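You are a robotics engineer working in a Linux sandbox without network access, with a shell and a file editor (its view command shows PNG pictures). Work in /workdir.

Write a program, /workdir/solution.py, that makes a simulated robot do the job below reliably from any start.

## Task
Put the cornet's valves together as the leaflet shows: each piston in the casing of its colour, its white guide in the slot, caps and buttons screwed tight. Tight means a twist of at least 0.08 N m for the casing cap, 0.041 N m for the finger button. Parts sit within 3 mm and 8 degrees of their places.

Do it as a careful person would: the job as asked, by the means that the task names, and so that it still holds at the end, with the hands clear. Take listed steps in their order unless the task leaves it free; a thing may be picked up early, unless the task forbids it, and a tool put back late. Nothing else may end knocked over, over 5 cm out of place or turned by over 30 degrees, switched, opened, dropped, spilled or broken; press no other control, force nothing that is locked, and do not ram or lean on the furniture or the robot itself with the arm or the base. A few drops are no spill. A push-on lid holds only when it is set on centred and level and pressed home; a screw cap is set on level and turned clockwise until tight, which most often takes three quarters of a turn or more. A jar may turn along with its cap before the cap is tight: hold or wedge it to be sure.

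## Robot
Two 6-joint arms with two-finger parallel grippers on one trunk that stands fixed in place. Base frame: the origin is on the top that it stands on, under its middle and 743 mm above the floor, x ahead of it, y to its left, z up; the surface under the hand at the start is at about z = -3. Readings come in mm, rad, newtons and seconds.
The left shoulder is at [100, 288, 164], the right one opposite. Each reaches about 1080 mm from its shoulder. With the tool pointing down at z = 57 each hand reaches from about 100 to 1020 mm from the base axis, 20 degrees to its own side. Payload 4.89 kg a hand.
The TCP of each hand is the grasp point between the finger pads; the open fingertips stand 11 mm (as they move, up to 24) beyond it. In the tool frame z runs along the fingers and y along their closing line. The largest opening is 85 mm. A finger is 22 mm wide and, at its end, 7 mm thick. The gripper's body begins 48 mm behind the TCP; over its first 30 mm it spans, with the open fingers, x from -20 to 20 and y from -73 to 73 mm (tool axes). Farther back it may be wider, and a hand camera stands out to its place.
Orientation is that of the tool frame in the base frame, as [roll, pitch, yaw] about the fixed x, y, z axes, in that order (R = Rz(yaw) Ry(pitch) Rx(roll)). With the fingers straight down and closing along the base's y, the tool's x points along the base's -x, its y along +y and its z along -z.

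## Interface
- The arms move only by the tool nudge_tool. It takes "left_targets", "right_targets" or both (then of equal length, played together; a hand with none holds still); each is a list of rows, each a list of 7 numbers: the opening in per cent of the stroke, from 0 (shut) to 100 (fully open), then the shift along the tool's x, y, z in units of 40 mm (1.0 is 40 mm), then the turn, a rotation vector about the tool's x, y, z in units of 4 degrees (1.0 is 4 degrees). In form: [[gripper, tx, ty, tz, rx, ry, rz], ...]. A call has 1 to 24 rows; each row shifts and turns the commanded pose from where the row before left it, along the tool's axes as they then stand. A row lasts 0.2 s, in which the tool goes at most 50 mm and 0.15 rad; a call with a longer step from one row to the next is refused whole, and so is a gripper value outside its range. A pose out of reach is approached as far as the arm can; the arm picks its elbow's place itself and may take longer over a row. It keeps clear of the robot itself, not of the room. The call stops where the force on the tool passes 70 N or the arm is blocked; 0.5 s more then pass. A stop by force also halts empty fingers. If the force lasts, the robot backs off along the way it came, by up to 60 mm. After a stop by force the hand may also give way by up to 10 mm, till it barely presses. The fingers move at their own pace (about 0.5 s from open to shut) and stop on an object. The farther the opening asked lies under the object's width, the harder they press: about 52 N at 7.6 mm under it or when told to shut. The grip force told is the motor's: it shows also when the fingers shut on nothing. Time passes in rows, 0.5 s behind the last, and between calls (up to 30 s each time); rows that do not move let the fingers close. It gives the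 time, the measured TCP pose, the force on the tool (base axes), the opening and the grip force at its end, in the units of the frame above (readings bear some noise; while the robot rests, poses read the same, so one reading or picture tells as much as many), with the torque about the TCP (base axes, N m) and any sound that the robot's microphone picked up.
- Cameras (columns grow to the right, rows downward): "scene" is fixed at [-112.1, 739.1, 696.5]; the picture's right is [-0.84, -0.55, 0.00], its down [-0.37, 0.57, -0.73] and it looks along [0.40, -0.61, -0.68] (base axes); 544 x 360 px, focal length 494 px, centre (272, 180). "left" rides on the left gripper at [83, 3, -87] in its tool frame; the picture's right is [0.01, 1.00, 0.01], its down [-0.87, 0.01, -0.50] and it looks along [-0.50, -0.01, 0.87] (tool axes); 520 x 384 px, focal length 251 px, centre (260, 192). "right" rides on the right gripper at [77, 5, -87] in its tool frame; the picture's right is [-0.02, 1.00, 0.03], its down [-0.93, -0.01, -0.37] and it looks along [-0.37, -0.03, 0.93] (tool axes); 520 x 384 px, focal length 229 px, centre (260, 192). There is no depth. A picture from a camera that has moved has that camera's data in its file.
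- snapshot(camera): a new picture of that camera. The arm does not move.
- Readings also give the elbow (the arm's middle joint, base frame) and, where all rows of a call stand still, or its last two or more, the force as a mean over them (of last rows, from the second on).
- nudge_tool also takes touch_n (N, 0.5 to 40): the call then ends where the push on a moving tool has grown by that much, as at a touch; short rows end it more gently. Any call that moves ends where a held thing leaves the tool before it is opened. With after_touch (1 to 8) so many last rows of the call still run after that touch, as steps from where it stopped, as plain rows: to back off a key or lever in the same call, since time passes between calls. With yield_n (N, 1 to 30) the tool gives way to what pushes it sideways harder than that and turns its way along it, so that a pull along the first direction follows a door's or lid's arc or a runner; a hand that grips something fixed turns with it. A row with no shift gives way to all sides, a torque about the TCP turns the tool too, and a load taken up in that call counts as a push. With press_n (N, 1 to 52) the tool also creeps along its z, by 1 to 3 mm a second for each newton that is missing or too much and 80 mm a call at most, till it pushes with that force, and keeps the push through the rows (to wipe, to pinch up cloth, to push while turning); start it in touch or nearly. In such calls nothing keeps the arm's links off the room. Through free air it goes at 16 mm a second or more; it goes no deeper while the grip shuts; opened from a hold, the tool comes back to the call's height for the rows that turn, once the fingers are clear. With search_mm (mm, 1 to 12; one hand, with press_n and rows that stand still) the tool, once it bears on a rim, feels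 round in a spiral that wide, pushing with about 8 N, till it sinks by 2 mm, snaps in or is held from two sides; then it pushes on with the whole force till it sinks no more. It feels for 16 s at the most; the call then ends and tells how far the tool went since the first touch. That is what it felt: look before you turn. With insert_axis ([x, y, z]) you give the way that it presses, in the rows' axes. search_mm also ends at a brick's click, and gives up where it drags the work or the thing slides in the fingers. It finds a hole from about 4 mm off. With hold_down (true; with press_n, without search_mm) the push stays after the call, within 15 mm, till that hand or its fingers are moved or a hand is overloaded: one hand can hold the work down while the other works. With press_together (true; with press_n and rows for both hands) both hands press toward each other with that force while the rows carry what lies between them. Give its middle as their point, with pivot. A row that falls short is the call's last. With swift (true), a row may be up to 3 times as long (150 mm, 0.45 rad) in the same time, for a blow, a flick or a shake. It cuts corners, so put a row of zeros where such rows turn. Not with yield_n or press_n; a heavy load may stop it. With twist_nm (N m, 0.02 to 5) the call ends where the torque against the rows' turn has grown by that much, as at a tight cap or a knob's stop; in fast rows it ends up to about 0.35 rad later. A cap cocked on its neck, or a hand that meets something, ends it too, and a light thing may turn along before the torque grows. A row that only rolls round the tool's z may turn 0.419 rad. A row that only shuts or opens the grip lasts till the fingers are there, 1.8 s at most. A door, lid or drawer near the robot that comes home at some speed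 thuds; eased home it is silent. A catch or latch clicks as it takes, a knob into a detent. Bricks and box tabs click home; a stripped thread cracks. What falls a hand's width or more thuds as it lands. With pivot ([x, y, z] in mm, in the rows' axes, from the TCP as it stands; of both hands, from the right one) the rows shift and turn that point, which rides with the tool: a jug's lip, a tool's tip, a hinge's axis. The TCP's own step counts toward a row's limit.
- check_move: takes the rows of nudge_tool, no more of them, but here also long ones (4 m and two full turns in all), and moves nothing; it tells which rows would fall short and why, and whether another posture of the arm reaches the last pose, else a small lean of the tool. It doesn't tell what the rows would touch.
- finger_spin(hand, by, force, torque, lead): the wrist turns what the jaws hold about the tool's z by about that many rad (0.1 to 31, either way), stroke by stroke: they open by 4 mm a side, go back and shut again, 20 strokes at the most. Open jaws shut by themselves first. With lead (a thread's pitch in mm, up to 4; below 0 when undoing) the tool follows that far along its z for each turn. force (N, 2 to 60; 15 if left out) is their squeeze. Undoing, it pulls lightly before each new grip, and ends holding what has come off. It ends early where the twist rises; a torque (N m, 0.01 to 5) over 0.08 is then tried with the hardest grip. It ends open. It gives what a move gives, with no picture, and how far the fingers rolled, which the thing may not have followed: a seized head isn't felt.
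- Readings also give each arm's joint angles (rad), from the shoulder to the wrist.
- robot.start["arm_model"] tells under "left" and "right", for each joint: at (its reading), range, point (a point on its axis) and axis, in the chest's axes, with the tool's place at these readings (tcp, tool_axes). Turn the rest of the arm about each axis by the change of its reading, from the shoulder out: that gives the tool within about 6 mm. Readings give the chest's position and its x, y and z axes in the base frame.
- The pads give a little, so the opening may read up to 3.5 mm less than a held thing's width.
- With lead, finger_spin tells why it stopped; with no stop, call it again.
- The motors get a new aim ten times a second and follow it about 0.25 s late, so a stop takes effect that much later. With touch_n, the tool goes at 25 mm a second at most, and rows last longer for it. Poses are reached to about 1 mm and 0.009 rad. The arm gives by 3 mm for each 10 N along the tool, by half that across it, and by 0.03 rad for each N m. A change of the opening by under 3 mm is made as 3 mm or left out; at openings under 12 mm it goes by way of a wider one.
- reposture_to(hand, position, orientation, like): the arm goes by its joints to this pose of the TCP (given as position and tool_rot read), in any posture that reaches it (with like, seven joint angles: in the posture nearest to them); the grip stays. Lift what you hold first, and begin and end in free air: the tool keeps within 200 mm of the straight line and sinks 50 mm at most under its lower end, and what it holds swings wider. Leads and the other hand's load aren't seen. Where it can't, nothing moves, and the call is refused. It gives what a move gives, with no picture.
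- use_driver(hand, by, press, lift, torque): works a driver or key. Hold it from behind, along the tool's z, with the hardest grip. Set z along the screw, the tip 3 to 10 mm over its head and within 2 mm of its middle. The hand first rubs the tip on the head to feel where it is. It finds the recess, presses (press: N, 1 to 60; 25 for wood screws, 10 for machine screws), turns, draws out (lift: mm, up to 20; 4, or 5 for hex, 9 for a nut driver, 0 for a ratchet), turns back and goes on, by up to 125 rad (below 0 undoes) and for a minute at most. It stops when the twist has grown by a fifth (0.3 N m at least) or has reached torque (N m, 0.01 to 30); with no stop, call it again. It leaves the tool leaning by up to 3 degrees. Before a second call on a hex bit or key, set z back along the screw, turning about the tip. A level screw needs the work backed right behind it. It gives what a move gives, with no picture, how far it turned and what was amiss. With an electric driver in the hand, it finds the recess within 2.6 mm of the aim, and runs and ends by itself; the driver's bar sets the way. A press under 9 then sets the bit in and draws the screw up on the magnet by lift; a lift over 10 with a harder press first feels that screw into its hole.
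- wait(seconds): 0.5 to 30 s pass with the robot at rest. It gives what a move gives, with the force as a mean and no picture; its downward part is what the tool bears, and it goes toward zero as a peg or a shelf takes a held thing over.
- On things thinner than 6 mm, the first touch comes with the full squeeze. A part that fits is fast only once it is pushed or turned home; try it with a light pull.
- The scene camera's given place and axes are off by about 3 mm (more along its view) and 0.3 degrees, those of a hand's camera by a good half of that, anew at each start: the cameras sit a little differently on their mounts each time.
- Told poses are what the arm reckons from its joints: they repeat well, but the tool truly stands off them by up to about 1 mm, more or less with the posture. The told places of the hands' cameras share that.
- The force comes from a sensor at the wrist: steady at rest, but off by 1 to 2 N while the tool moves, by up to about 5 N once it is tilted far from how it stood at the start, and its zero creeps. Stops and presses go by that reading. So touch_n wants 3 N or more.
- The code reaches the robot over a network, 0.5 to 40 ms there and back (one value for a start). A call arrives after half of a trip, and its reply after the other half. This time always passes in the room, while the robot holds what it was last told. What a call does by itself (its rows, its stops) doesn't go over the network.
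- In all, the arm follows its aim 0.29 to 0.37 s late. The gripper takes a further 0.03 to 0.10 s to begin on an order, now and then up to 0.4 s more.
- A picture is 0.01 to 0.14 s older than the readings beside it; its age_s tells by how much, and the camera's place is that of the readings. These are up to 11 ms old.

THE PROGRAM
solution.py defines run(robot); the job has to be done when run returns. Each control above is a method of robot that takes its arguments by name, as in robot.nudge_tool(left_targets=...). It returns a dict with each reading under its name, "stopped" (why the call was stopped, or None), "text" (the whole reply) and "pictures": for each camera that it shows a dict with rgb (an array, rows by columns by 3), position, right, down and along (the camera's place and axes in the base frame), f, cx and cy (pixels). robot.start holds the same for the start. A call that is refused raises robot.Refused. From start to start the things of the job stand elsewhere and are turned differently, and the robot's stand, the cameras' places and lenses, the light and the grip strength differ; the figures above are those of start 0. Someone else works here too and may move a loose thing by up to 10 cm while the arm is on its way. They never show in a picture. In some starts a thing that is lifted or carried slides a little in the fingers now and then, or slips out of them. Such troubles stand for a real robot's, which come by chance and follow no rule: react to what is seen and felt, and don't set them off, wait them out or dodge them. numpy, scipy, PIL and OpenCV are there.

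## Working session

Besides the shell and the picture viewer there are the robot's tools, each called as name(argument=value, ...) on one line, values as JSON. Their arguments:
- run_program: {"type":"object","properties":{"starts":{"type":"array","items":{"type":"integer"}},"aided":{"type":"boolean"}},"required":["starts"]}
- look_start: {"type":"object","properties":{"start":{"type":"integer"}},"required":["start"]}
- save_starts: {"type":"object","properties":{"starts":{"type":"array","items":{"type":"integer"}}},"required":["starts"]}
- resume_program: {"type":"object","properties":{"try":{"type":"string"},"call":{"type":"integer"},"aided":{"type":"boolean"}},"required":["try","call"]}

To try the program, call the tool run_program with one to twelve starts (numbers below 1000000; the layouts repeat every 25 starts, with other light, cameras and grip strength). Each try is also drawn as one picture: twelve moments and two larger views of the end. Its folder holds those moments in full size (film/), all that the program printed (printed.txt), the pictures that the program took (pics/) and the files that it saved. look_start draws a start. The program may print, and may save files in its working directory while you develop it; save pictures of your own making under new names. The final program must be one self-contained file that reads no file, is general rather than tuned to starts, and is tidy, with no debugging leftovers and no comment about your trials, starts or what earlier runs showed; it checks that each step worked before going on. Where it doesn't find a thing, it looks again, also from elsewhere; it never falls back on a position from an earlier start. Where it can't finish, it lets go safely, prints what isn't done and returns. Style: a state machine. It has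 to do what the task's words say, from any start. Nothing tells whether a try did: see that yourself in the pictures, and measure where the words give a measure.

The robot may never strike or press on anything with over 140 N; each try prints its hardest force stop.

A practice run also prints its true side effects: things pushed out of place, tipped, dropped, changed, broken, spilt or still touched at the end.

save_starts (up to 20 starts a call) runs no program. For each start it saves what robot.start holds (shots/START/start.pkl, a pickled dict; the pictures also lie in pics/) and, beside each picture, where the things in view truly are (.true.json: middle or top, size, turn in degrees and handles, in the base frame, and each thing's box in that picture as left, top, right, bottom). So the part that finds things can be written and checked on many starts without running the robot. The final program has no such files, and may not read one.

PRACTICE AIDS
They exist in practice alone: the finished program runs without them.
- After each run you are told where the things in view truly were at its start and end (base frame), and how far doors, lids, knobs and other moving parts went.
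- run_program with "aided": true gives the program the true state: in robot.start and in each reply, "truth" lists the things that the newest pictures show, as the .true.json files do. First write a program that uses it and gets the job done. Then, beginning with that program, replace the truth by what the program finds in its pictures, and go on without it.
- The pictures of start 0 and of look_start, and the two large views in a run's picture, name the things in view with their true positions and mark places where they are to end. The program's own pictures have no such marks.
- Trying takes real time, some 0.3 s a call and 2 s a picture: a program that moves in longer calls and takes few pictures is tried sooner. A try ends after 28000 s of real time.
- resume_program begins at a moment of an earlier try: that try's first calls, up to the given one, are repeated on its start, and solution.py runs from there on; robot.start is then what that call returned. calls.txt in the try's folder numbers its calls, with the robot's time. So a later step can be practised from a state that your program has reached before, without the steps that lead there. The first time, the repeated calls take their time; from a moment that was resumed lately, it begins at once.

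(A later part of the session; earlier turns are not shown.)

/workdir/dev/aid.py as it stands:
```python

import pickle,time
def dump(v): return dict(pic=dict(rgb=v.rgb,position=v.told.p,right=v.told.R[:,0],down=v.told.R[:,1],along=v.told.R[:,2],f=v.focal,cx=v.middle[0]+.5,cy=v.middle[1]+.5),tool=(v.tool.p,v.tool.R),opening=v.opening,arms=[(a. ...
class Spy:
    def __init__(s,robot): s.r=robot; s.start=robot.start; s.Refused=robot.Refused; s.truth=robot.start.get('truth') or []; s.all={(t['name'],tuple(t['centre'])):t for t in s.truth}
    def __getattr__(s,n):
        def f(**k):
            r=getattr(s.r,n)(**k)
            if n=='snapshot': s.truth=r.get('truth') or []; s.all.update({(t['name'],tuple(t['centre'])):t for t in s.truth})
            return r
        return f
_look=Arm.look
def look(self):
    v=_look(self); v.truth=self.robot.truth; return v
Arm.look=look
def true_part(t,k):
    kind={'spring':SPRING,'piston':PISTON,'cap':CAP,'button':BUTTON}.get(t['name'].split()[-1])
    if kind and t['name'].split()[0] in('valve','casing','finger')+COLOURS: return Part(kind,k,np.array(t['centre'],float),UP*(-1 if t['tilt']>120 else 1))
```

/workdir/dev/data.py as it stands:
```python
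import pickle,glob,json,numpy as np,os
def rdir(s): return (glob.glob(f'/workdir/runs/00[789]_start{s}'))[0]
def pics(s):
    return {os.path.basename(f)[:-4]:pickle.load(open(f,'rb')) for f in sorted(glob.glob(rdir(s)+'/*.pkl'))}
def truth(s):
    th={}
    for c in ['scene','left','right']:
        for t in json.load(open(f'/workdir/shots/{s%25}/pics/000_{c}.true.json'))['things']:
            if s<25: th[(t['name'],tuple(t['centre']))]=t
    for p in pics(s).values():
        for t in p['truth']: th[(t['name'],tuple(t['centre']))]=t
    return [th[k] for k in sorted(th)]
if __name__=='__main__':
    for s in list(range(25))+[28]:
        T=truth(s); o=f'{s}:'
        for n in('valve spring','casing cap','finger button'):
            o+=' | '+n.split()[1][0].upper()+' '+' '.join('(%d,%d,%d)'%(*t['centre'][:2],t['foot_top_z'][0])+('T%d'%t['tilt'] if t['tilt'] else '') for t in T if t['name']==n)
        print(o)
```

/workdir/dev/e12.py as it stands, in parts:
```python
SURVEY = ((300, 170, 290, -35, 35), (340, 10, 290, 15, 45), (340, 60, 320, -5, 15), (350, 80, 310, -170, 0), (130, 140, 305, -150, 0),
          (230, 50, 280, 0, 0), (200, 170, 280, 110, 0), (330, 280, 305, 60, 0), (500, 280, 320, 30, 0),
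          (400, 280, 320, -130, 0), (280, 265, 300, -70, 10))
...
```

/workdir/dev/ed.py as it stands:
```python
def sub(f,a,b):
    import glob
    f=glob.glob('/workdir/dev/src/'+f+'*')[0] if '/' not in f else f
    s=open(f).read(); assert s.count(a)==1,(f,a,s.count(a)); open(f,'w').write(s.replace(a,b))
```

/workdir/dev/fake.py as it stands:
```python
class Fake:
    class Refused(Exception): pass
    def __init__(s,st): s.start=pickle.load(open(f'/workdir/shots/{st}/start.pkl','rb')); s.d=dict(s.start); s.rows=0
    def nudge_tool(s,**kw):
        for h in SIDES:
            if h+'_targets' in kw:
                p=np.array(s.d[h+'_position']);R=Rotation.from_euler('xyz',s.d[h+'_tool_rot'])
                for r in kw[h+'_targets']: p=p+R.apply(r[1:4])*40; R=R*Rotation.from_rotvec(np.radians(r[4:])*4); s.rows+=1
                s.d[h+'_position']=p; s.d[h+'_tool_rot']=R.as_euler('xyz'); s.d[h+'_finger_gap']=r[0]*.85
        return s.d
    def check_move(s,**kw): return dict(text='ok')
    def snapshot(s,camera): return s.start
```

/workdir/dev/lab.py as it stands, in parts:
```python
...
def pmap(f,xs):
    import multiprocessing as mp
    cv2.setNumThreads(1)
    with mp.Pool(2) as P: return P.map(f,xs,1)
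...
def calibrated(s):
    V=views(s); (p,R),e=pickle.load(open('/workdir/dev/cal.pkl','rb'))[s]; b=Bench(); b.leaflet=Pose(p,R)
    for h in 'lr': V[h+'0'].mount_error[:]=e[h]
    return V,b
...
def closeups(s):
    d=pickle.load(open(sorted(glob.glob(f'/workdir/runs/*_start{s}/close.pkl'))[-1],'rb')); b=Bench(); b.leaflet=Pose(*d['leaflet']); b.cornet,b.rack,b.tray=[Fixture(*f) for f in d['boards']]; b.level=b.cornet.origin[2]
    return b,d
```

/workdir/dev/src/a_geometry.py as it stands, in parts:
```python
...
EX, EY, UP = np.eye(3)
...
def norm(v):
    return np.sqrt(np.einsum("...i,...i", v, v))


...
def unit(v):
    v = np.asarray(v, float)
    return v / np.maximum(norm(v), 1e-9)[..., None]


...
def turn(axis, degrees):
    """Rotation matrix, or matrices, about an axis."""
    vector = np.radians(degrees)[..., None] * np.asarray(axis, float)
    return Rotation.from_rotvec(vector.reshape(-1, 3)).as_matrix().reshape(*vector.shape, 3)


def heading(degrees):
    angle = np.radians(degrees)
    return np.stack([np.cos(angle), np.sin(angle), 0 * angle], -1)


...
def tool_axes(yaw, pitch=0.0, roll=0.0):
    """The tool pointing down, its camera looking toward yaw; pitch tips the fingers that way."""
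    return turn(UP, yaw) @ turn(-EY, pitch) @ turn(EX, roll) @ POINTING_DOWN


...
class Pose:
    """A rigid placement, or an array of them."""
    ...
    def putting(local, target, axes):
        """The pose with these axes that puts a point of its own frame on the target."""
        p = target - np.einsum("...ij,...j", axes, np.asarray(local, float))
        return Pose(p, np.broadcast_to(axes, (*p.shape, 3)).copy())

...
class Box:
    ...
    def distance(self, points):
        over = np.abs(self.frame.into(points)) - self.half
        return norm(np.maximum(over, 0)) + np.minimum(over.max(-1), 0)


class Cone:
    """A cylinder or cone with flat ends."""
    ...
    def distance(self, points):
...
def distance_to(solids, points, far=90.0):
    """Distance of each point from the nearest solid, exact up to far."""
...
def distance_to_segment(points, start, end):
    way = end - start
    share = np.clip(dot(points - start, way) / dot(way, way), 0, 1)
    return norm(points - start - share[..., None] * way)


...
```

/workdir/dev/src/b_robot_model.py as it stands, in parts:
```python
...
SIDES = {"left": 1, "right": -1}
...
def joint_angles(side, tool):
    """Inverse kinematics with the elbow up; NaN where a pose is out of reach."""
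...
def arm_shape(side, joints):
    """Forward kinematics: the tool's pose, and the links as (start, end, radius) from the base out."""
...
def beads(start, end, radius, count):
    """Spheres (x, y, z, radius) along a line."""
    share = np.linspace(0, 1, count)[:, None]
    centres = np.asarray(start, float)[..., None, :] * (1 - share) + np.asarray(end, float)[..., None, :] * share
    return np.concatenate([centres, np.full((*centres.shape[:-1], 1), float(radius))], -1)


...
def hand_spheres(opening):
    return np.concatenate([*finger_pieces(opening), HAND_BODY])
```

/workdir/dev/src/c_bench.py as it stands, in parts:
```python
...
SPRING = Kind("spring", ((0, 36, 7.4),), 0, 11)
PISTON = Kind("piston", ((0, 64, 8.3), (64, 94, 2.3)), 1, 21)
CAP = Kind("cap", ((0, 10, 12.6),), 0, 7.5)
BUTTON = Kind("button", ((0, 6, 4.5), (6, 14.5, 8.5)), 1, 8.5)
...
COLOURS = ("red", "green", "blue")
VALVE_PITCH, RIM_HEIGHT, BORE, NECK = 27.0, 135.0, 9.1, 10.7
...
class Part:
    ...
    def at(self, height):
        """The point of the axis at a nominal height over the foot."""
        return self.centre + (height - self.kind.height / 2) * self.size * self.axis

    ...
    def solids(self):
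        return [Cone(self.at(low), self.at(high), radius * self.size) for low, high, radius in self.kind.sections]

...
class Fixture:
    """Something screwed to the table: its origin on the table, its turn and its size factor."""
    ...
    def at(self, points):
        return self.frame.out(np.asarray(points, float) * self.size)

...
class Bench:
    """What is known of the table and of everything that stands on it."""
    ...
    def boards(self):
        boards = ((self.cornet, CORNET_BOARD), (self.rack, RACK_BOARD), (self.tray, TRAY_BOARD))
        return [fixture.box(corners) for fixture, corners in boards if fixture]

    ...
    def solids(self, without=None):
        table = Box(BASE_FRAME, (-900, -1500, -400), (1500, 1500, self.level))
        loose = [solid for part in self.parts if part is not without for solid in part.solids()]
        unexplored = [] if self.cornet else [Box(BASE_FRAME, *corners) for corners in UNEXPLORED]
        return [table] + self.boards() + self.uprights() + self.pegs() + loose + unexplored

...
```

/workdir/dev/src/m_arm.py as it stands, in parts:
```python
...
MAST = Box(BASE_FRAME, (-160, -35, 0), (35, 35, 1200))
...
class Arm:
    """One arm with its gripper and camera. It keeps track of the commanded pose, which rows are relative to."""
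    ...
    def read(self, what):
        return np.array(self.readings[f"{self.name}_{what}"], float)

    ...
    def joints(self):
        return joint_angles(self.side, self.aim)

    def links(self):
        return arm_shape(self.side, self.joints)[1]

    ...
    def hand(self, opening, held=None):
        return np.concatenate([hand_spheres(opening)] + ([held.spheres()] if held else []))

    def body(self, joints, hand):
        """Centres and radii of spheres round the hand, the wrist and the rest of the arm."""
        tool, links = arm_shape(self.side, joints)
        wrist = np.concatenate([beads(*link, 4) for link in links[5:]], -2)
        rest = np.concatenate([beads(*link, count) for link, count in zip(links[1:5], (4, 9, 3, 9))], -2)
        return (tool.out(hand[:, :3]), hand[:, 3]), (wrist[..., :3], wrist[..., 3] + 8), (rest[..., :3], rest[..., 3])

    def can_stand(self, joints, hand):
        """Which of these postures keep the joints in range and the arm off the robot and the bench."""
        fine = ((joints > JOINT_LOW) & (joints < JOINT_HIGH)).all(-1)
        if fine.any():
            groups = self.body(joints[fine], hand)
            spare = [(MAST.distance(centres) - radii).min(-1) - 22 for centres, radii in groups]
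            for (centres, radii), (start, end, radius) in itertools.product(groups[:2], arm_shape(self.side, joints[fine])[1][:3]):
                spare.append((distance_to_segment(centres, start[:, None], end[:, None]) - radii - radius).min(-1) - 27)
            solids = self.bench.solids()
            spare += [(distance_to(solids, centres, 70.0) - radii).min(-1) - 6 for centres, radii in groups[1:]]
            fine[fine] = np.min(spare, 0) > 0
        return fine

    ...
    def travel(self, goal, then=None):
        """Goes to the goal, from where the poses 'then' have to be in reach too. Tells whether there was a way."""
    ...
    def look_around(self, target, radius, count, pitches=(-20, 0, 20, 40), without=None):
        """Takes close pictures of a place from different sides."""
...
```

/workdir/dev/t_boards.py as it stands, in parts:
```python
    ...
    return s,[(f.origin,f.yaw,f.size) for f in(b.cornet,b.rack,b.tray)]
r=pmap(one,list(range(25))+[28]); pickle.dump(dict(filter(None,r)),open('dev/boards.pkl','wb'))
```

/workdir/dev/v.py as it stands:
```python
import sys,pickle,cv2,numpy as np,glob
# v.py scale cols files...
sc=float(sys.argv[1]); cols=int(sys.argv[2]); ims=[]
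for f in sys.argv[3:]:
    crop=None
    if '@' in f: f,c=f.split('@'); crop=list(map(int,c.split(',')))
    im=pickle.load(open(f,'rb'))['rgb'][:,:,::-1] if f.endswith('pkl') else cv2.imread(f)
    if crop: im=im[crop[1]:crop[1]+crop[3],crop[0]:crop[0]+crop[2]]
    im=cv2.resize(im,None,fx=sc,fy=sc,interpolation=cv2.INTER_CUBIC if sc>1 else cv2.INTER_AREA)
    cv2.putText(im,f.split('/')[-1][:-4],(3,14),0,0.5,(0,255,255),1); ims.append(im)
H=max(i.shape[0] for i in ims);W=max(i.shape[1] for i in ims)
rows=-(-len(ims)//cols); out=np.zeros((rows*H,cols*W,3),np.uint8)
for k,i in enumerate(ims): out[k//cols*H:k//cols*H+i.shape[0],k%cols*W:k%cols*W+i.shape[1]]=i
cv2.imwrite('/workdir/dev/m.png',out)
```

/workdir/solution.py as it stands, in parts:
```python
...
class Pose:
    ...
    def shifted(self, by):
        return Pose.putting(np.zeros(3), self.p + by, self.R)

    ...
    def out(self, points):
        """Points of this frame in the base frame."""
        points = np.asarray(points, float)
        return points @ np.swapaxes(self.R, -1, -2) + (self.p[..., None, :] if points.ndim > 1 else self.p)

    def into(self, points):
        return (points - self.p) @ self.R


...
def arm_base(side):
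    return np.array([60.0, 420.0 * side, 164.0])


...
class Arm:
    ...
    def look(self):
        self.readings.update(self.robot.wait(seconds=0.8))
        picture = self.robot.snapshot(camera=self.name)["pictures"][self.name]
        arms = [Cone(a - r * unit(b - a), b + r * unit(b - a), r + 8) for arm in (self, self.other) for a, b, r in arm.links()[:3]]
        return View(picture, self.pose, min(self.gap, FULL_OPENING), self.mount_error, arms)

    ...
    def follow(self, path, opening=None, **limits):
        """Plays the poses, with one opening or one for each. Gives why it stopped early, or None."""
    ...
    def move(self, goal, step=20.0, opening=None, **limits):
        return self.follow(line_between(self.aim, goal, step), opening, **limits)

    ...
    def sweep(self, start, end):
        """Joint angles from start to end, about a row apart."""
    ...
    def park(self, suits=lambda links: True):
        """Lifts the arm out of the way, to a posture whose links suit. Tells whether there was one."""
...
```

View /workdir/dev/m.png

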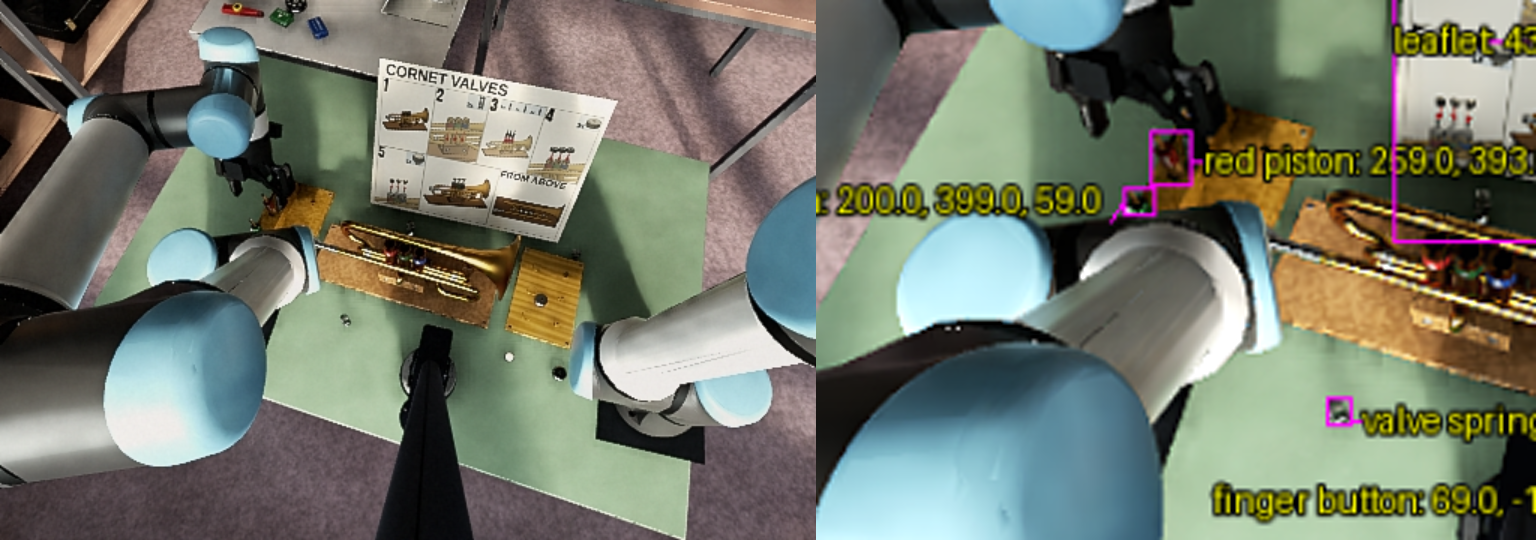

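```bash
cd /workdir && cat >> dev/fake.py <<'E'
    def wait(s,seconds): return s.d
E
cat > dev/t.py <<'E'
exec(open('dev/lab.py').read()); exec(open('dev/fake.py').read()); exec(open('dev/aid.py').read()); exec(open('dev/e12.py').read())
b,d=closeups(3); T=d['truth']; b.parts=[true_part(t,b.size) for t in T]
robot=Spy(Fake(3)); rd=dict(robot.start); L,R=[Arm(robot,rd,b,n) for n in SIDES]; L.other,R.other=R,L
x,y,z,yaw,pitch=SURVEY[-1]; L.travel(Pose(np.array([x,y,z],float),tool_axes(yaw,pitch)))
go=L.go
def g(path):
    q=joint_angles(1,path); s=beads(*arm_shape(1,q)[1][1],30); c=(distance_to(b.solids(),s[...,:3],200.)-s[...,3]).min(-1)
    print(len(q),'q1 min %.3f'%q[:,0].min(),'clear %.1f'%c.min(),path.p[-1])
    if c.min()<22: print(np.c_[q,c,path.p][14:24])
    go(path)
L.go=g
L.look_around(b.cornet.at((0,0,RIM_HEIGHT+2)),10,5,(-15,0,15,30))
for t,p in [(t,p) for t,p in zip(T,b.parts) if p.centre[1]>0][:2]:
    print(t['name']); L.look_around(p.at(62) if p.kind is PISTON else p.centre,10,4,without=p)
E
python dev/t.py; tail -n 14 runs/024_start3/calls.txt | tr '\n' ';'
```

```text
11 q1 min -0.001 clear 60.5 [208.5   88.51 192.15]
26 q1 min 0.705 clear 107.1 [180.12  88.51 192.15]
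13 q1 min 0.439 clear 103.9 [194.31  87.85 194.11]
29 q1 min 0.458 clear 104.5 [194.31  89.18 194.11]
34 q1 min 0.425 clear 103.5 [193.84  88.04 194.11]
valve spring
8 q1 min 0.455 clear 104.4 [ 73.68 182.    87.79]
25 q1 min 0.663 clear 107.1 [ 64.48 183.21  87.79]
32 q1 min 0.609 clear 107.1 [ 70.21 177.48  87.79]
39 q1 min 0.609 clear 107.1 [ 69.  161.5  85. ]
red piston
16 q1 min -0.344 clear 18.7 [299.53 393.   108.  ]
[[ -0.34  -0.38   2.37   1.66   1.69  -0.32  18.72 299.53 393.   138.  ]
 [ -0.34  -0.33   2.43   1.77   1.69  -0.32  18.72 299.53 393.   108.  ]]
23 q1 min -0.344 clear 18.7 [264.96 387.04 126.53]
[[ -0.1   -0.33   2.31   1.51   1.91   1.52  48.33 272.44 387.61 160.96]
 [ -0.08  -0.32   2.31   1.51   1.93   1.66  50.5  271.03 387.5  160.15]
 [ -0.06  -0.31   2.31   1.51   1.94   1.81  52.7  269.74 387.41 159.39]
 [ -0.05  -0.3    2.31   1.5    1.96   1.95  54.93 268.56 387.34 158.7 ]
 [ -0.03  -0.3    2.32   1.5    1.98   2.09  57.17 267.49 387.27 158.07]
 [ -0.01  -0.29   2.32   1.5    1.99   2.23  59.51 266.53 387.2  157.5 ]
 [  0.01  -0.28   2.32   1.5    2.01   2.37  61.85 265.69 387.13 156.99]
 [  0.03  -0.27   2.32   1.5    2.03   2.51  64.19 264.96 387.04 156.53]
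 [  0.03  -0.22   2.37   1.6    2.03   2.51  64.19 264.96 387.04 126.53]]
12 q1 min 0.028 clear 64.2 [244.35 367.63 141.66]
21 q1 min -0.490 clear 6.7 [249.59 390.48 126.3 ]
[[ -0.23  -0.64   2.54   1.7    1.83   2.46  32.67 239.84 388.42 127.31]
 [ -0.27  -0.63   2.53   1.68   1.8    2.54  27.31 240.62 388.7  126.35]
 [ -0.32  -0.61   2.53   1.66   1.77   2.62  21.86 241.71 388.95 125.7 ]
 [ -0.36  -0.6    2.52   1.64   1.74   2.7   17.17 243.14 389.2  125.38]
 [ -0.4   -0.59   2.51   1.62   1.71   2.77  13.17 244.92 389.51 125.37]
 [ -0.45  -0.58   2.5    1.6    1.68   2.85   9.64 247.07 389.92 125.68]
 [ -0.49  -0.57   2.49   1.58   1.65   2.93   6.68 249.59 390.48 126.3 ]]
135 178.0 s check_move;136 181.8 s nudge_tool;137 183.1 s wait;138 183.2 s snapshot;139 183.3 s check_move;140 188.5 s nudge_tool;141 189.9 s wait;142 189.9 s snapshot;143 190.0 s check_move;144 193.0 s nudge_tool;145 194.3 s wait;146 194.4 s snapshot;147 194.5 s check_move;148 199.8 s nudge_tool;
```

```bash
cd /workdir && python - <<'E'
exec(open('dev/ed.py').read())
sub('m_',"""        rest = np.concatenate([beads(*link, count) for link, count in zip(links[1:5], (4, 9, 3, 9))], -2)
""","""        shoulder, elbow, _ = links[2]
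        overhang = 42 * unit(elbow - shoulder)
        rest = np.concatenate([beads(*links[1], 4), beads(shoulder - overhang, elbow + overhang, 58, 10),
                               beads(*links[3], 3), beads(*links[4][:2], 50, 9)], -2)
""")
sub('m_',"""[(distance_to(solids, centres, 70.0) - radii).min(-1) - 6 for centres, radii in groups[1:]]""","""[(distance_to(solids, centres, 70.0) - radii).min(-1) - margin for (centres, radii), margin in zip(groups[1:], (14, 5))]""")
E
cat > dev/t.py <<'E'
exec(open('dev/lab.py').read()); exec(open('dev/fake.py').read()); exec(open('dev/aid.py').read()); exec(open('dev/e12.py').read())
B=pickle.load(open('dev/boards.pkl','rb')); C=pickle.load(open('dev/cal.pkl','rb'))
def one(s):
    t=Bench(); t.cornet,t.rack,t.tray=[Fixture(*f) for f in B[s]]; t.leaflet=Pose(*C[s][0]); t.level=t.cornet.origin[2]; t.parts=list(filter(None,[true_part(x,t.size) for x in data.truth(s)]))
    b=Bench(); robot=Spy(Fake(s)); rd=dict(robot.start); L,R=[Arm(robot,rd,b,n) for n in SIDES]; L.other,R.other=R,L; o=[]
    def cl(a,q): return [(distance_to(t.solids(),c,200.)-r).min() for c,r in a.body(q,a.hand(85))]
    c0=cl(L,L.joints[None])[2]
    for a in(L,R):
        def g(path,a=a,go=a.go): o.append(cl(a,joint_angles(a.side,path))); go(path)
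        a.go=g
    n=0
    for a in (R,L):
        for x,y,z,yaw,pitch in SURVEY: n+=a.travel(Pose(np.array([x,y*a.side,z],float),tool_axes(yaw*a.side,pitch)))
    L.bench=R.bench=t; r=''
    for p in t.parts:
        P=Pose.putting([0,0,24.5-p.kind.bite],p.top,tool_axes(np.arange(0,360,15.)))
        ok=[a.can_stand(joint_angles(a.side,P),a.hand(40)).sum() for a in(L,R)]
        r+=' '+p.kind.name[0]+('L' if ok[0]>3 else '')+('R' if ok[1]>3 else '')+('(%d,%d)'%tuple(p.centre[:2]) if max(ok)<4 else '')
    return '%d %d start %.0f %s%s'%(s,n,c0,np.min(o,0).round(),r)
print('\n'.join(pmap(one,range(25))))
E
OMP_NUM_THREADS=1 python dev/t.py
```

```text
0 22 start -3 [55. 49. -1.] p(211,408) cL cLR cLR b(90,-99) bLR bLR p(330,396) p(270,401) sL sL sLR
1 22 start 73 [63. 49. 36.] pLR cR c(195,-252) c(269,-392) b(245,-301) b(255,-251) bLR pL pL sR sLR sLR
2 22 start 65 [62. 49.  8.] pLR c(88,-69) cLR cR bLR bR bR pLR pLR s(240,339) sLR sLR
3 22 start 51 [56. 49. 17.] p(318,389) cL c(164,-335) cLR bR b(263,24) bLR p(200,399) p(259,393) sL s(167,496) sLR
4 22 start 66 [63. 49. 62.] pL c(164,-157) cR c(385,-146) bL b(338,-115) bLR pL p(205,342) s(93,-3) sLR sLR
5 22 start 71 [62. 49. 45.] pL cR c(230,-339) c(348,-218) b(332,-104) bLR bLR pL pL s(116,4) sL sL
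6 22 start 75 [55. 49. 68.] pL c(224,-189) cLR cLR bR b(165,-139) b(331,-90) pL p(235,356) sLR sL sLR
7 22 start 51 [68. 49. 51.] pL c(268,-386) cR c(391,-123) b(154,-277) bLR bLR pL p(204,366) s(41,221) sLR sLR
8 22 start 75 [56. 49. 24.] pLR cR c(106,-43) c(267,-307) b(136,-175) b(214,-316) bR pLR pLR sLR sLR s(479,228)
9 22 start 71 [53. 49. 49.] p(204,362) c(81,-63) c(146,-338) cR bLR bLR b(380,-116) pL pL sL sLR sL
10 22 start 47 [65. 49. 21.] pR c(271,-310) c(281,-420) cR b(307,-392) bLR b(349,-248) pL pL s(51,283) sL sL
11 22 start 31 [57. 49. 29.] pL c(6,-215) c(149,-295) cLR b(63,-291) b(223,-293) b(263,-199) pL p(221,353) sR sL sLR
12 22 start 67 [62. 49. 28.] pL cL cR c(379,-194) b(155,-236) bR bR pL pR sLR sLR sLR
13 22 start 66 [64. 49. 66.] pL cR c(198,-266) c(386,-180) b(137,-266) bLR bLR pL pL sL s(157,345) s(258,474)
14 22 start 61 [67. 49. 34.] pLR c(313,-237) cLR cLR b(163,-262) bLR bLR pL pL sL sLR sLR
15 22 start 72 [74. 49. 38.] pLR cR c(387,-173) cLR bR b(172,-286) bLR pLR pLR s(106,-30) sLR sLR
16 22 start 47 [62. 49.  7.] pLR cLR cLR cLR b(146,-231) b(190,-337) b(280,-275) pLR pLR s(83,284) s(92,-48) sLR
17 22 start 32 [57. 49. 32.] pL cL cR cLR bR b(196,57) bLR pL pLR sR s(258,399) sLR
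18 22 start 62 [65. 49. 42.] pL c(128,-265) cR cR b(242,-294) bR bR pLR pLR s(115,294) sLR sLR
19 22 start 71 [52. 49.  1.] pLR c(268,-329) cLR c(364,-469) b(288,-131) bLR b(361,-205) pLR pLR sL sLR sL
20 22 start 48 [69. 49. 57.] pL cL c(186,-192) cLR b(137,-146) b(179,-312) bLR pL pL sLR sLR sLR
21 22 start 67 [62. 49. 37.] pL c(126,-288) cLR cLR b(256,-210) b(257,-401) bR pL pL s(200,325) s(225,370) sLR
22 22 start 63 [62. 49. 13.] pLR c(189,-490) cLR c(319,-268) b(100,-202) b(278,-312) bLR pLR pLR sLR sL sLR
23 22 start 66 [65. 49. 65.] pL c(124,-3) c(156,-142) cR bL bR bLR pL pLR sL sLR s(258,458)
24 22 start 70 [64. 49. 54.] pL c(188,-184) cLR cLR bL b(233,-52) bR p(194,342) pL s(218,399) sLR sLR
```

```bash
cd /workdir && cat >> dev/lab.py <<'E'
def true_bench(s):
    B=pickle.load(open('/workdir/dev/boards.pkl','rb')); C=pickle.load(open('/workdir/dev/cal.pkl','rb'))
    t=Bench(); t.cornet,t.rack,t.tray=[Fixture(*f) for f in B[s]]; t.leaflet=Pose(*C[s][0]); T=data.truth(s)
    t.level=float([x for x in T if x['name']=='leaflet'][0]['foot_top_z'][0]); t.tray=replace(t.tray,yaw=t.cornet.yaw)
    for f in(t.cornet,t.rack,t.tray): f.origin[2]=t.level
    K={'spring':SPRING,'piston':PISTON,'cap':CAP,'button':BUTTON}
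    for x in T:
        w=x['name'].split()
        if w[-1] in K and w[0] in('valve','casing','finger')+COLOURS:
            t.parts.append(Part(K[w[-1]],t.size,np.array(x['centre'],float),turn(heading(x['yaw']),x['tilt'])@UP,*((w[0],heading(x['yaw']-90)) if w[1]=='piston' else ())))
    return t
E
cat > dev/t.py <<'E'
exec(open('dev/lab.py').read()); exec(open('dev/fake.py').read())
for s,xy in((4,(338,-115)),(1,(269,-392)),(0,(90,-99)),(0,(330,396)),(0,(211,408)),(3,(167,496)),(1,(195,-252)),(8,(479,228)),(19,(364,-469)),(22,(189,-490))):
    t=true_bench(s); robot=Fake(s); rd=dict(robot.start); L,R=[Arm(robot,rd,t,n) for n in SIDES]
    p=min(t.parts,key=lambda p:norm(p.centre[:2]-xy)); P=Pose.putting([0,0,24.5-p.kind.bite],p.top,tool_axes(np.arange(0,360,15.)))
    for a in(L,R):
        q=joint_angles(a.side,P); G=a.body(q,a.hand(40)); m=[(MAST.distance(c)-r).min(-1).max()-22 for c,r in G]
        se=[((distance_to_segment(c,x[:,None],y[:,None])-r-rr).min(-1)-27).max() for (c,r),(x,y,rr) in itertools.product(G[:2],arm_shape(a.side,q)[1][:3])]
        w=[(distance_to(t.solids(),c[0],90.)-r[0]) for c,r in G[1:]]
        print(s,xy,a.name[0],q[0,:3],np.round(m),np.round(se),[(int(x.argmin()),int(x.min())) for x in w])
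E
OMP_NUM_THREADS=1 python dev/t.py
```

```text
4 (338, -115) l [0.87 0.49 1.83] [240. 155.  62.] [462. 448. 400. 357. 345. 236.] [(11, -17), (0, 30)]
4 (338, -115) r [0.5  0.13 2.37] [240. 171. 152.] [272. 254. 265. 166. 155. 129.] [(11, -17), (0, 30)]
1 (269, -392) l [1.16 1.   0.91] [353. 239. -43.] [696. 687. 408. 588. 580. 248.] [(0, 42), (16, -14)]
1 (269, -392) r [-0.56 -0.59  2.86] [353. 252.  51.] [ 69.  35.  45. -35. -27. -34.] [(0, 42), (0, 30)]
0 (90, -99) l [1.25 0.34 2.08] [ 18. -53.  66.] [378. 364. 355. 275. 262. 199.] [(4, -29), (0, 30)]
0 (90, -99) r [ 1.05 -0.09  2.6 ] [ 18.  14. 171.] [181. 157. 169.  75.  69.  57.] [(11, -13), (0, 30)]
0 (330, 396) l [-0.43 -0.54  2.56] [391. 292.  81.] [133. 100. 113.  84.  91.  73.] [(0, 42), (4, -11)]
0 (330, 396) r [1.09 1.   0.65] [391. 280. -18.] [719. 710. 392. 624. 619. 247.] [(0, 42), (16, 8)]
0 (211, 408) l [-1.01 -1.32  2.66] [ 338.  224. -106.] [ 18. -47. -34.  24. -33. -23.] [(0, 42), (12, -56)]
0 (211, 408) r [1.23 0.94 0.78] [338. 223. -64.] [700. 693. 397. 607. 602. 247.] [(0, 42), (13, -35)]
3 (167, 496) l [nan nan nan] [nan nan nan] [nan nan nan nan nan nan] [(0, 42), (0, 30)]
3 (167, 496) r [1.31  nan  nan] [nan nan nan] [nan nan nan nan nan nan] [(0, 42), (0, 30)]
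1 (195, -252) l [1.18 0.65 1.56] [194.  86.  -8.] [544. 532. 418. 438. 428. 251.] [(11, 3), (13, 20)]
1 (195, -252) r [ 0.22 -0.59  2.84] [194. 177. 149.] [ 74.  36.  49. -25. -17. -25.] [(11, 3), (0, 30)]
8 (479, 228) l [0.13 0.21 2.23] [408. 317. 146.] [319. 301. 309. 217. 206. 165.] [(11, 8), (0, 30)]
8 (479, 228) r [0.82 0.82 1.22] [408. 307.  63.] [630. 621. 414. 524. 515. 249.] [(0, 2), (25, 13)]
19 (364, -469) l [1.1 nan nan] [nan nan nan] [nan nan nan nan nan nan] [(0, 42), (0, 30)]
19 (364, -469) r [-0.61 -0.1   2.65] [469. 362. 174.] [166. 144. 155.  57.  50.  41.] [(0, 42), (3, -7)]
22 (189, -490) l [1.28 1.39 0.11] [406. 290. -75.] [776. 771. 377. 668. 661. 247.] [(0, 42), (12, -51)]
22 (189, -490) r [-1.65 -1.51  2.88] [406. 274. -10.] [  8. -68. -58. -44. -73. -63.] [(0, 42), (9, -30)]
```

```bash
cd /workdir && cat > dev/e13.py <<'E'

import pickle
def ask(a,path):
    rows,last=[],a.aim
    for i in range(len(path)):
        spin = np.degrees(Rotation.from_matrix(last.R.T @ path.R[i]).as_rotvec())
        rows.append(np.r_[50, last.into(path.p[i]) / 40, spin / 4].tolist()); last = path[i]
    try: return a.robot.check_move(**{f"{a.name}_targets": rows})['text']
    except a.robot.Refused as e: return 'REFUSED '+str(e)
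def run(robot):
    rd=dict(robot.start); b=Bench(); L,R=[Arm(robot,rd,b,n) for n in SIDES]; L.other,R.other=R,L; out=[]
    R.park(); L.park(); rng=np.random.default_rng(0)
    for i in range(260):
        a=(L,R)[i%2]
        if i<140:
            r=rng.uniform(330,880); z=rng.choice([25,25,110,200,330]); T=Pose(arm_base(a.side)*[1,1,0]+r*heading(-45*a.side)+z*UP,tool_axes(rng.uniform(-100,100),rng.choice([0,0,20,35])))
            q=joint_angles(a.side,T); q2=q+[1.65-q[0],0,0,0,0,0]
        else:
            h=heading(-rng.uniform(0,50)*a.side); z=rng.choice([25,25,110,200]); Rr=tool_axes(rng.uniform(-150,150),rng.choice([0,0,20,35,50]))
            q,q2=[joint_angles(a.side,Pose(arm_base(a.side)*[1,1,0]+r*h+242*Rr[:,2]*[1,1,0]+z*UP,Rr)) for r in(430,170)]
        if np.isnan(q+q2).any(): continue
        Q=np.r_[np.linspace(a.joints,q,4)[1:-1],np.linspace(q,q2,22)]; t=ask(a,arm_shape(a.side,Q)[0]); out.append((a.side,Q,t))
        if i in(0,1,150): print(t[:600])
    pickle.dump(out,open('ask.pkl','wb'))
    R.travel(Pose(np.array([100,-330,420.]),tool_axes(90,80,0))) or R.travel(Pose(np.array([250,-200,420.]),tool_axes(140,70,0))); R.look()
E
cat dev/src/*.py dev/e13.py > solution.py
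```

```text
(no output)
```

run_program(starts=[3], aided=true)

```text
start 3: the program ran to its end; ended at 22 s after 255 calls; force stops 0; side effects: none; picture: runs/026_start3/film.png
truly, at the start (base frame, mm): valve spring middle [69.0, 182.0, 15.0], turned -41.0 degrees; red piston middle [259.0, 393.0, 59.0], turned -60.0 degrees; green piston middle [200.0, 399.0, 59.0], turned -145.0 degrees; blue piston middle [318.0, 389.0, 59.0], turned -75.0 degrees; casing cap middle [164.0, -335.0, 2.0], turned -86.0 degrees; finger button middle [69.0, -146.0, 4.0], turned -90.0 degrees; casing cap middle [196.0, -193.0, 10.0], turned -98.0 degrees; finger button middle [317.0, -257.0, 5.0], turned 91.0 degrees; casing cap middle [60.0, -246.0, 2.0], turned 66.0 degrees; leaflet middle [437.0, -8.0, 129.0], turned -91.0 degrees
truly, at the end (base frame, mm): valve spring middle [69.0, 182.0, 15.0], turned -41.0 degrees; red piston middle [259.0, 393.0, 59.0], turned -60.0 degrees; valve spring middle [167.0, 496.0, 15.0], turned 20.0 degrees; blue piston middle [318.0, 389.0, 59.0], turned -75.0 degrees; casing cap middle [164.0, -335.0, 2.0], turned -86.0 degrees; finger button middle [69.0, -146.0, 4.0], turned -90.0 degrees; casing cap middle [196.0, -193.0, 10.0], turned -98.0 degrees; casing cap middle [60.0, -246.0, 2.0], turned 66.0 degrees
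left hand would fall short: row 15, 16, 17, 18, 19, 20, 21, 22, 23, 24 (row 15: the arm would meet the other arm; short by 6.0 mm and 0.0 rad; another posture of the arm reaches the last pose)
right hand would fall short: row 3, 4, 5, 6, 7, 8, 9, 10, 11, 12, 13, 14, 15, 16, 17, 18, 19, 20, 21, 22, 23, 24 (row 3: the arm would meet the robot's body; short by 30.0 mm and 0.07 rad; no clear posture reaches the last pose from here; it does with the tool turned by [0.209, 0.017, -0.157] rad about the base axes)
left hand would fall short: row 22, 23, 24 (row 22: the arm would meet the robot's body; short by 8.0 mm and 0.0 rad; no clear posture reaches the last pose from here; it does with the tool turned by [-0.209, 0.157, 0.0] rad about the base axes)
```

```bash
cd /workdir && cat > dev/t.py <<'E'
exec(open('dev/lab.py').read())
import re,collections
D=pickle.load(open('runs/026_start3/ask.pkl','rb')); C=collections.Counter(); out=[]
def segs(side,q):
    T,L=arm_shape(side,q); H=hand_spheres(42)
    return [beads(*l,25) for l in L]+[np.c_[T.out(H[:,:3]),H[:,3]]]
for i,(side,Q,t) in enumerate(D):
    m=re.search(r'\(row (\d+): ([^;]*); short by ([\d.]+)',t); C[m and m[2]]+=1
    if m and int(m[1])>3:
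        r=int(m[1])-1; P=arm_shape(side,Q)[0].p; f=np.clip(float(m[3])/norm(P[r]-P[r-1]),0,1); q=Q[r]+f*(Q[r-1]-Q[r]); S=segs(side,q)
        d=[(norm(s[:,:2])-s[:,3]) for s in S]; j=int(np.argmin([x.min() for x in d])); p=S[j][d[j].argmin()]
        own=min((float((distance_to_segment(S[a][:,:3],*l[:2])-l[2]-S[a][:,3]).min()),a,b) for a in(4,5,6,7,8) for b,l in enumerate(arm_shape(side,q)[1][:3]) if (a,b)!=(4,2))
        out.append((m[2][-12:],j,p[2],p[0],p[1]*side,d[j].min(),own,q))
print(C)
print(' | '.join('L%d z%d (%d,%d) %d'%o[1:6] for o in sorted(out,key=lambda o:o[1:3]) if 'body' in o[0] and o[5]<110))
print(' | '.join('%s %d %d-%d e%.2f'%(o[0][-4:],*o[6],o[7][2]) for o in sorted(out,key=lambda o:o[6][1:]) if o[5]>=110))
E
python dev/t.py; python dev/v.py 1 1 runs/026_start3/pics/*right.png
```

```text
Counter({"the arm would meet the robot's body": 162, 'the arm would meet the other arm': 71, None: 13})
L3 z285 (75,-12) 21 | L3 z329 (62,2) 7 | L3 z337 (58,5) 4 | L3 z390 (53,31) 6 | L3 z392 (31,34) -8 | L3 z399 (-123,83) 93 | L3 z399 (-123,83) 94 | L3 z400 (-122,83) 93 | L3 z406 (-117,85) 90 | L3 z407 (-114,85) 88 | L3 z412 (49,45) 11 | L3 z413 (41,46) 7 | L3 z416 (-106,87) 82 | L3 z417 (-104,87) 80 | L3 z418 (-118,94) 96 | L3 z426 (-90,87) 70 | L3 z433 (55,60) 26 | L3 z435 (-96,97) 82 | L3 z452 (73,75) 49 | L3 z465 (-91,122) 98 | L3 z465 (-57,107) 67 | L3 z473 (37,94) 47 | L3 z475 (32,96) 46 | L3 z477 (-60,120) 79 | L3 z481 (34,102) 53 | L3 z494 (-46,134) 87 | L3 z498 (-44,138) 90 | L5 z417 (1,5) -34 | L5 z442 (3,-2) -35 | L5 z548 (-1,13) -26 | L5 z572 (0,11) -28 | L5 z572 (0,-14) -25 | L5 z572 (0,-19) -20 | L6 z212 (34,8) -4 | L6 z233 (27,6) -11 | L6 z236 (25,6) -13 | L6 z246 (23,-23) -6 | L6 z248 (24,7) -14 | L6 z255 (21,6) -17 | L6 z266 (70,25) 34 | L6 z267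 (18,3) -20 | L6 z270 (19,5) -19 | L6 z329 (2,1) -36 | L6 z337 (0,0) -39 | L6 z351 (19,2) -20 | L6 z352 (24,7) -14 | L6 z381 (-4,-1) -35 | L6 z403 (-11,-3) -28 | L6 z413 (-16,-7) -22 | L6 z442 (17,4) -22 | L6 z447 (-30,-31) 3 | L6 z500 (-34,-1) -5 | L6 z505 (-36,-2) -3 | L6 z557 (-14,13) -20 | L6 z572 (-24,-4) -14 | L7 z239 (37,-13) 0 | L7 z324 (14,3) -24 | L7 z483 (-27,-14) -8 | L8 z51 (41,51) 57 | L8 z80 (47,-10) 40 | L8 z92 (7,3) 8 | L8 z92 (48,16) 25 | L8 z95 (50,14) 44 | L8 z95 (48,18) 44 | L8 z97 (49,17) 44 | L8 z125 (23,17) 3 | L8 z125 (30,0) 4 | L8 z134 (-20,57) 42 | L8 z177 (17,-3) -7 | L8 z182 (21,2) 13 | L8 z182 (20,10) 15 | L8 z220 (9,12) -3 | L8 z225 (3,-5) -1 | L8 z242 (3,-1) -4 | L8 z273 (-2,15) 8 | L8 z356 (-31,36) 39 | L8 z418 (-17,22) -12 | L8 z431 (-15,-26) -10 | L8 z437 (1,32) -8
body 58 5-0 e2.64 | body 36 5-0 e2.77 | body 36 5-0 e2.76 | body 63 5-0 e2.64 | body 66 5-0 e2.63 | body 36 5-0 e2.76 | body 66 5-0 e2.63 | body 36 5-0 e2.76 | body 36 5-0 e2.77 | body 64 5-0 e2.63 | body 36 5-0 e2.76 | body 29 6-1 e2.80 | body 29 6-1 e2.78 | body 32 6-1 e2.77 |  arm 282 6-2 e1.42 |  arm 282 6-2 e1.27 |  arm 282 6-2 e0.98 |  arm 282 6-2 e1.29 |  arm 284 6-2 e1.58 |  arm 282 6-2 e1.21 |  arm 283 6-2 e1.51 |  arm 283 6-2 e0.37 |  arm 282 6-2 e1.49 |  arm 275 6-2 e1.78 |  arm 283 6-2 e1.62 |  arm 283 6-2 e0.93 |  arm 282 6-2 e1.10 |  arm 282 6-2 e0.62 |  arm 273 6-2 e1.84 |  arm 282 6-2 e0.94 |  arm 282 6-2 e1.23 |  arm 286 6-2 e1.55 |  arm 282 6-2 e1.32 |  arm 282 6-2 e1.65 |  arm 282 6-2 e1.10 |  arm 282 6-2 e1.48 |  arm 283 6-2 e1.61 |  arm 282 6-2 e0.82 | body 29 6-2 e2.78 | body 30 6-2 e2.78 | body 33 6-2 e2.77 | body 33 6-2 e2.77 | body 35 6-2 e2.76 | body 29 6-2 e2.78 | body 33 6-2 e2.77 | body 33 6-2 e2.77 | body 32 6-2 e2.77 | body 30 6-2 e2.78 | body 33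 6-2 e2.77 | body 29 6-2 e2.78 | body 27 6-2 e2.78 | body 33 6-2 e2.77 | body 34 6-2 e2.76 | body 30 6-2 e2.78 | body 50 7-2 e2.61 | body 52 7-2 e2.61 | body 52 7-2 e2.62 | body 15 8-0 e2.29 | body 22 8-0 e2.33 | body 22 8-0 e2.33 | body 35 8-0 e2.51 | body 41 8-1 e2.42 | body 25 8-1 e2.72 | body 15 8-1 e2.74 | body 44 8-1 e2.58 | body 39 8-1 e2.42 | body 45 8-1 e2.58 | body 11 8-1 e2.76 | body 25 8-1 e2.76 | body 14 8-1 e2.73 | body 13 8-1 e2.76 | body 31 8-1 e2.66 | body 30 8-1 e2.66 | body 27 8-1 e2.56 | body 35 8-1 e2.50 | body 35 8-1 e2.76 | body 17 8-1 e2.72 | body 15 8-1 e2.60 | body 17 8-1 e2.74 | body 39 8-1 e2.42 | body 27 8-1 e2.75 | body 7 8-1 e2.76 | body 33 8-1 e2.57 | body 9 8-1 e2.28 | body 35 8-1 e2.76 | body 30 8-1 e2.43 | body 18 8-1 e2.40 | body 28 8-1 e2.43 | body 45 8-1 e2.58 | body 31 8-1 e2.41 | body 8 8-1 e2.62 | body 26 8-1 e2.44 | body 39 8-1 e2.42 | body 16 8-1 e2.60 | body 35 8-1 e2.76 | body 34 8-1 e2.43 | body 34 8-1 e2.69 | body 28 8-1 e2.63 | body 45 8-1 e2.58 | body 34 8-1 e2.69 | body 39 8-1 e2.42 | body 15 8-1 e2.76 | body 39 8-1 e2.42 | body 44 8-1 e2.58 | body 35 8-1 e2.76 | body 14 8-1 e2.72
```

```bash
cd /workdir && cat > dev/t.py <<'E'
exec(open('dev/lab.py').read())
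import re
D=pickle.load(open('runs/026_start3/ask.pkl','rb')); X=[]
for side,Q,t in D:
    m=re.search(r'\(row (\d+): ([^;]*); short by ([\d.]+)',t)
    if m and int(m[1])>3 and 'body' in m[2]:
        r=int(m[1])-1; P=arm_shape(side,Q)[0].p; f=np.clip(float(m[3])/norm(P[r]-P[r-1]),0,1); q=Q[r]+f*(Q[r-1]-Q[r])
        T,L=arm_shape(side,q); H=hand_spheres(85); S=[beads(*l,12) for l in L[2:]]+[np.c_[T.out(H[:,:3]),H[:,3]]]
        X.append((np.concatenate(S),np.concatenate([np.full(len(s),i+2) for i,s in enumerate(S)]),L))
def parts(p):
    x0,x1,r,bx,br,bh,he,hr,heel,ur,cr,e3,e5,e6=p; o=[]
    for S,k,L in X:
        R=S[:,3]+e3*(k==3)+e5*(k==5)+e6*(k==6); c=S[:,:3]; inw=unit(L[1][1]-L[1][0]); up=unit(L[2][1]-L[2][0]); far=1e3*(k<5)
        d=np.array([distance_to_segment(c,np.array([x0,0,0.]),np.array([x1,0,800.]))-r,Cone((bx,0,-10),(bx,0,bh),br).distance(c),distance_to_segment(c,L[1][0],L[1][0]+(he-38)*inw)-hr+far,distance_to_segment(c,L[2][0]-heel*up,L[2][1])-ur+far,distance_to_segment(c,*L[0][:2])-cr+far])-R
        i,j=np.unravel_index(d.argmin(),d.shape); o.append((d.min()-25,i,k[j],j-72,c[j,2]))
    return np.array(o)
p0=np.array([-40,-150,30,0,54,100,158,60,42,58,62,0,0,0.])
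f=least_squares(lambda p:np.r_[parts(p)[:,0],.03*(p-p0)],p0,loss='soft_l1',f_scale=2,diff_step=None,x_scale=10); print(f.x.round()); o=parts(f.x)
for i,k in sorted(set(map(tuple,o[:,1:3].astype(int).tolist()))):
    m=o[(o[:,1]==i)&(o[:,2]==k)]; print(i,k,' '.join('%d'%r[0]+(':%d'%r[3] if k==8 else '')+('@%d'%r[4] if i<2 else '') for r in m))
E
python dev/t.py
```

```text
[  39. -149.  -24.    2.    8.   81.  157.   49.    9.   55.   65.   50.    8.    0.]
0 3 7@412 1@390 49@452 37@473 1@413 34@475 -17@392 -7@329 23@433 41@481 -9@337 -4@285 -14@426 0@399 -7@416 -2@435 0@400 1@399 -3@407 -8@417
0 5 -1@417 0@261 -2@548 0@267 0@397 0@442 0@230 -1@572 0@248
0 6 4@447 -1@572 6@246 -3@337 -1@329 0@503 0@237 0@491 0@413 0@373 -1@572 -1@569
0 8 1:118@210 0:94@249 11:88@367 -13:117@397 1:118@397 0:118@146 21:87@410 4:114@220 5:103@256 -4:118@125 -8:117@430 3:112@440 4:80@236 -7:117@125 5:99@232 -6:118@177
1 8 -1:87@86 7:46@98 0:84@57 -5:118@61 0:29@101 -3:117@61 10:96@57 2:18@98 -14:117@92 15:42@18 0:18@98 -8:117@92 1:84@57 0:92@61 0:88@61
2 8 0:84 2:88 0:46 -4:117 0:84
3 6 2 1 0 2 -1 -3 -1 3 0
3 7 20 22 22
3 8 4:18 -1:91 -10:117 1:92 0:42 1:88 -8:117 -1:118 -9:118 -5:117 8:113 2:90 2:89 3:14 -1:92 -7:118 -4:118 -8:118 0:42 -2:91 -12:117 -2:4 1:18 0:18 4:92 1:92 -8:118 1:18 -3:117 0:95 3:42 -6:118 2:81 2:80 1:82 1:18 -3:118 1:42 3:92 0:87 -9:118
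4 5 -2 -2 0 0 0 -2 0 21 0 0 0 26 0 2 30 0 29 0 0 0 0 0 0 27 0 0
4 8 0:28 0:14 -8:43 0:14 -6:42
```

View /workdir/dev/m.png

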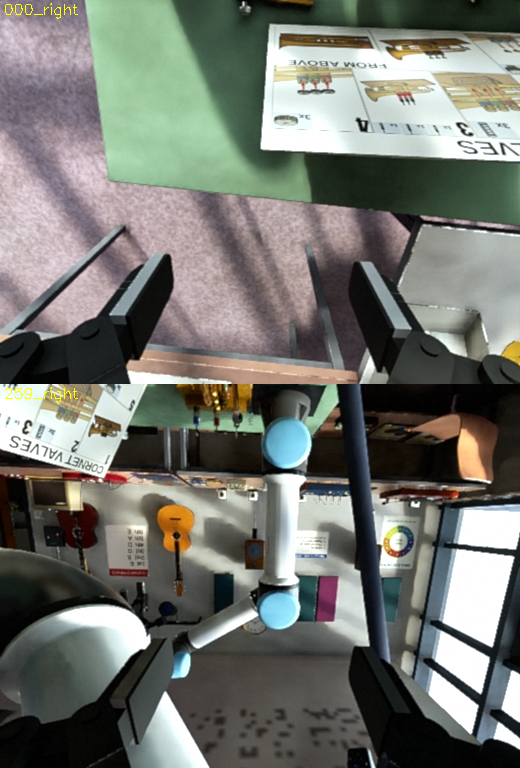

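```bash
cd /workdir && cat > dev/t2.py <<'E'
exec(open('dev/t.py').read().split('p0=')[0])
import json
j=json.load(open('runs/026_start3/pics/259_right.json')); im=cv2.imread('runs/026_start3/pics/259_right.png')
def hit(u,v):
    d=np.array(j['along'])+np.array(j['right'])*(u-j['cx'])/j['f']+np.array(j['down'])*(v-j['cy'])/j['f']; p=np.array(j['position']); return p-d*p[1]/d[1]
for u0,u1,v in((338,364,4),(346,369,86),(356,376,146),(362,383,216),(368,387,266)): print(hit(u0,v).round(),hit(u1,v).round())
for x0,x1 in((-20,-140),(-60,-140)):
  p0=np.array([x0,x1,20,0,54,60,158,55,10,55,64,0,0,0.]); w=np.array([1,1,0,1,1,1,1,1,1,1,1,0,1,0])
  f=least_squares(lambda p:np.r_[parts(p0+p*w)[:,0],.03*p],0*p0,loss='cauchy',f_scale=4,x_scale=10); print((p0+f.x*w).round()); o=parts(p0+f.x*w)
for i,k in sorted(set(map(tuple,o[:,1:3].astype(int).tolist()))):
    m=o[(o[:,1]==i)&(o[:,2]==k)]
    if i<2: print(i,k,' '.join('%d'%r[0]+(':%d'%r[3] if k==8 else '')+('@%d'%r[4] if i<2 else '') for r in m))
E
python dev/t2.py
```

```text
[  1.   0. 156.] [-37.   0. 156.]
[-22.   0. 271.] [-58.   0. 270.]
[-48.   0. 364.] [-80.   0. 362.]
[-71.   0. 484.] [-107.    0.  482.]
[-92.   0. 578.] [-127.    0.  576.]
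[ -15. -193.   20.  -21.   41.   35.  157.   49.   10.   55.   62.    0.   11.    0.]
[ -17. -200.   20.   -5.   14.   80.  155.   50.   11.   55.   58.    0.   15.    0.]
0 2 48@263
0 3 63@412 58@390 103@452 85@473 56@413 82@475 38@392 51@329 78@433 87@481 49@337 -9@426 -15@399 -5@418 -12@416 0@435 -15@400 -15@399 -14@406 -14@407 -12@417
0 5 0@417 4@439 0@572 0@261 -2@342 0@491 0@397 1@241 0@472 4@410 0@230 2@248 0@572
0 6 12@246
0 8 0:88@146 -7:117@210 10:94@249 -12:87@402 -3:92@362 -4:117@397 0:117@146 -20:118@397 -5:118@146 -12:95@86 0:114@134 -9:84@366 0:96@142 -1:102@232 -22:118@301 -14:117@430 -33:117@431 -14:117@366 5:84@236 -1:118@301 2:118@177 0:118@236 -2:118@397
1 8 -1:87@86 0:84@57 -5:118@61 0:29@101 0:80@61 2:18@98 -18:117@92 -1:118@125 13:42@18 0:18@98 -7:117@92 1:84@57 0:117@125 0:92@61 0:88@61
```

```bash
cd /workdir && cat > dev/e13.py <<'E'

def run(robot):
    rd=dict(robot.start); b=Bench(); L,R=[Arm(robot,rd,b,n) for n in SIDES]; L.other,R.other=R,L
    def to(q): return L.follow(arm_shape(1,L.sweep(L.joints,np.array(q))[1:])[0])
    to(L.joints+[.03,0,0,0,0,0]); L.move(L.aim.shifted(200*UP))
    for q2,q3 in((-.6,2.1),(-1.0,2.1),(-.2,1.8),(.3,1.3)):
        q=np.array([-.28,q2,q3,q2+q3,1.571,2.0]); to(q); to(q)
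        for i in range(45):
            q[0]-=.008; st=to(q); t=[l for l in rd['text'].split('\n') if 'leant' in l]
            if t or st: break
        print(q2,q[0].round(3),rd['left_joint angles'][0],t,st); q[0]=-.28; to(q)
E
cat dev/src/*.py dev/e13.py > solution.py
```

```text
(no output)
```

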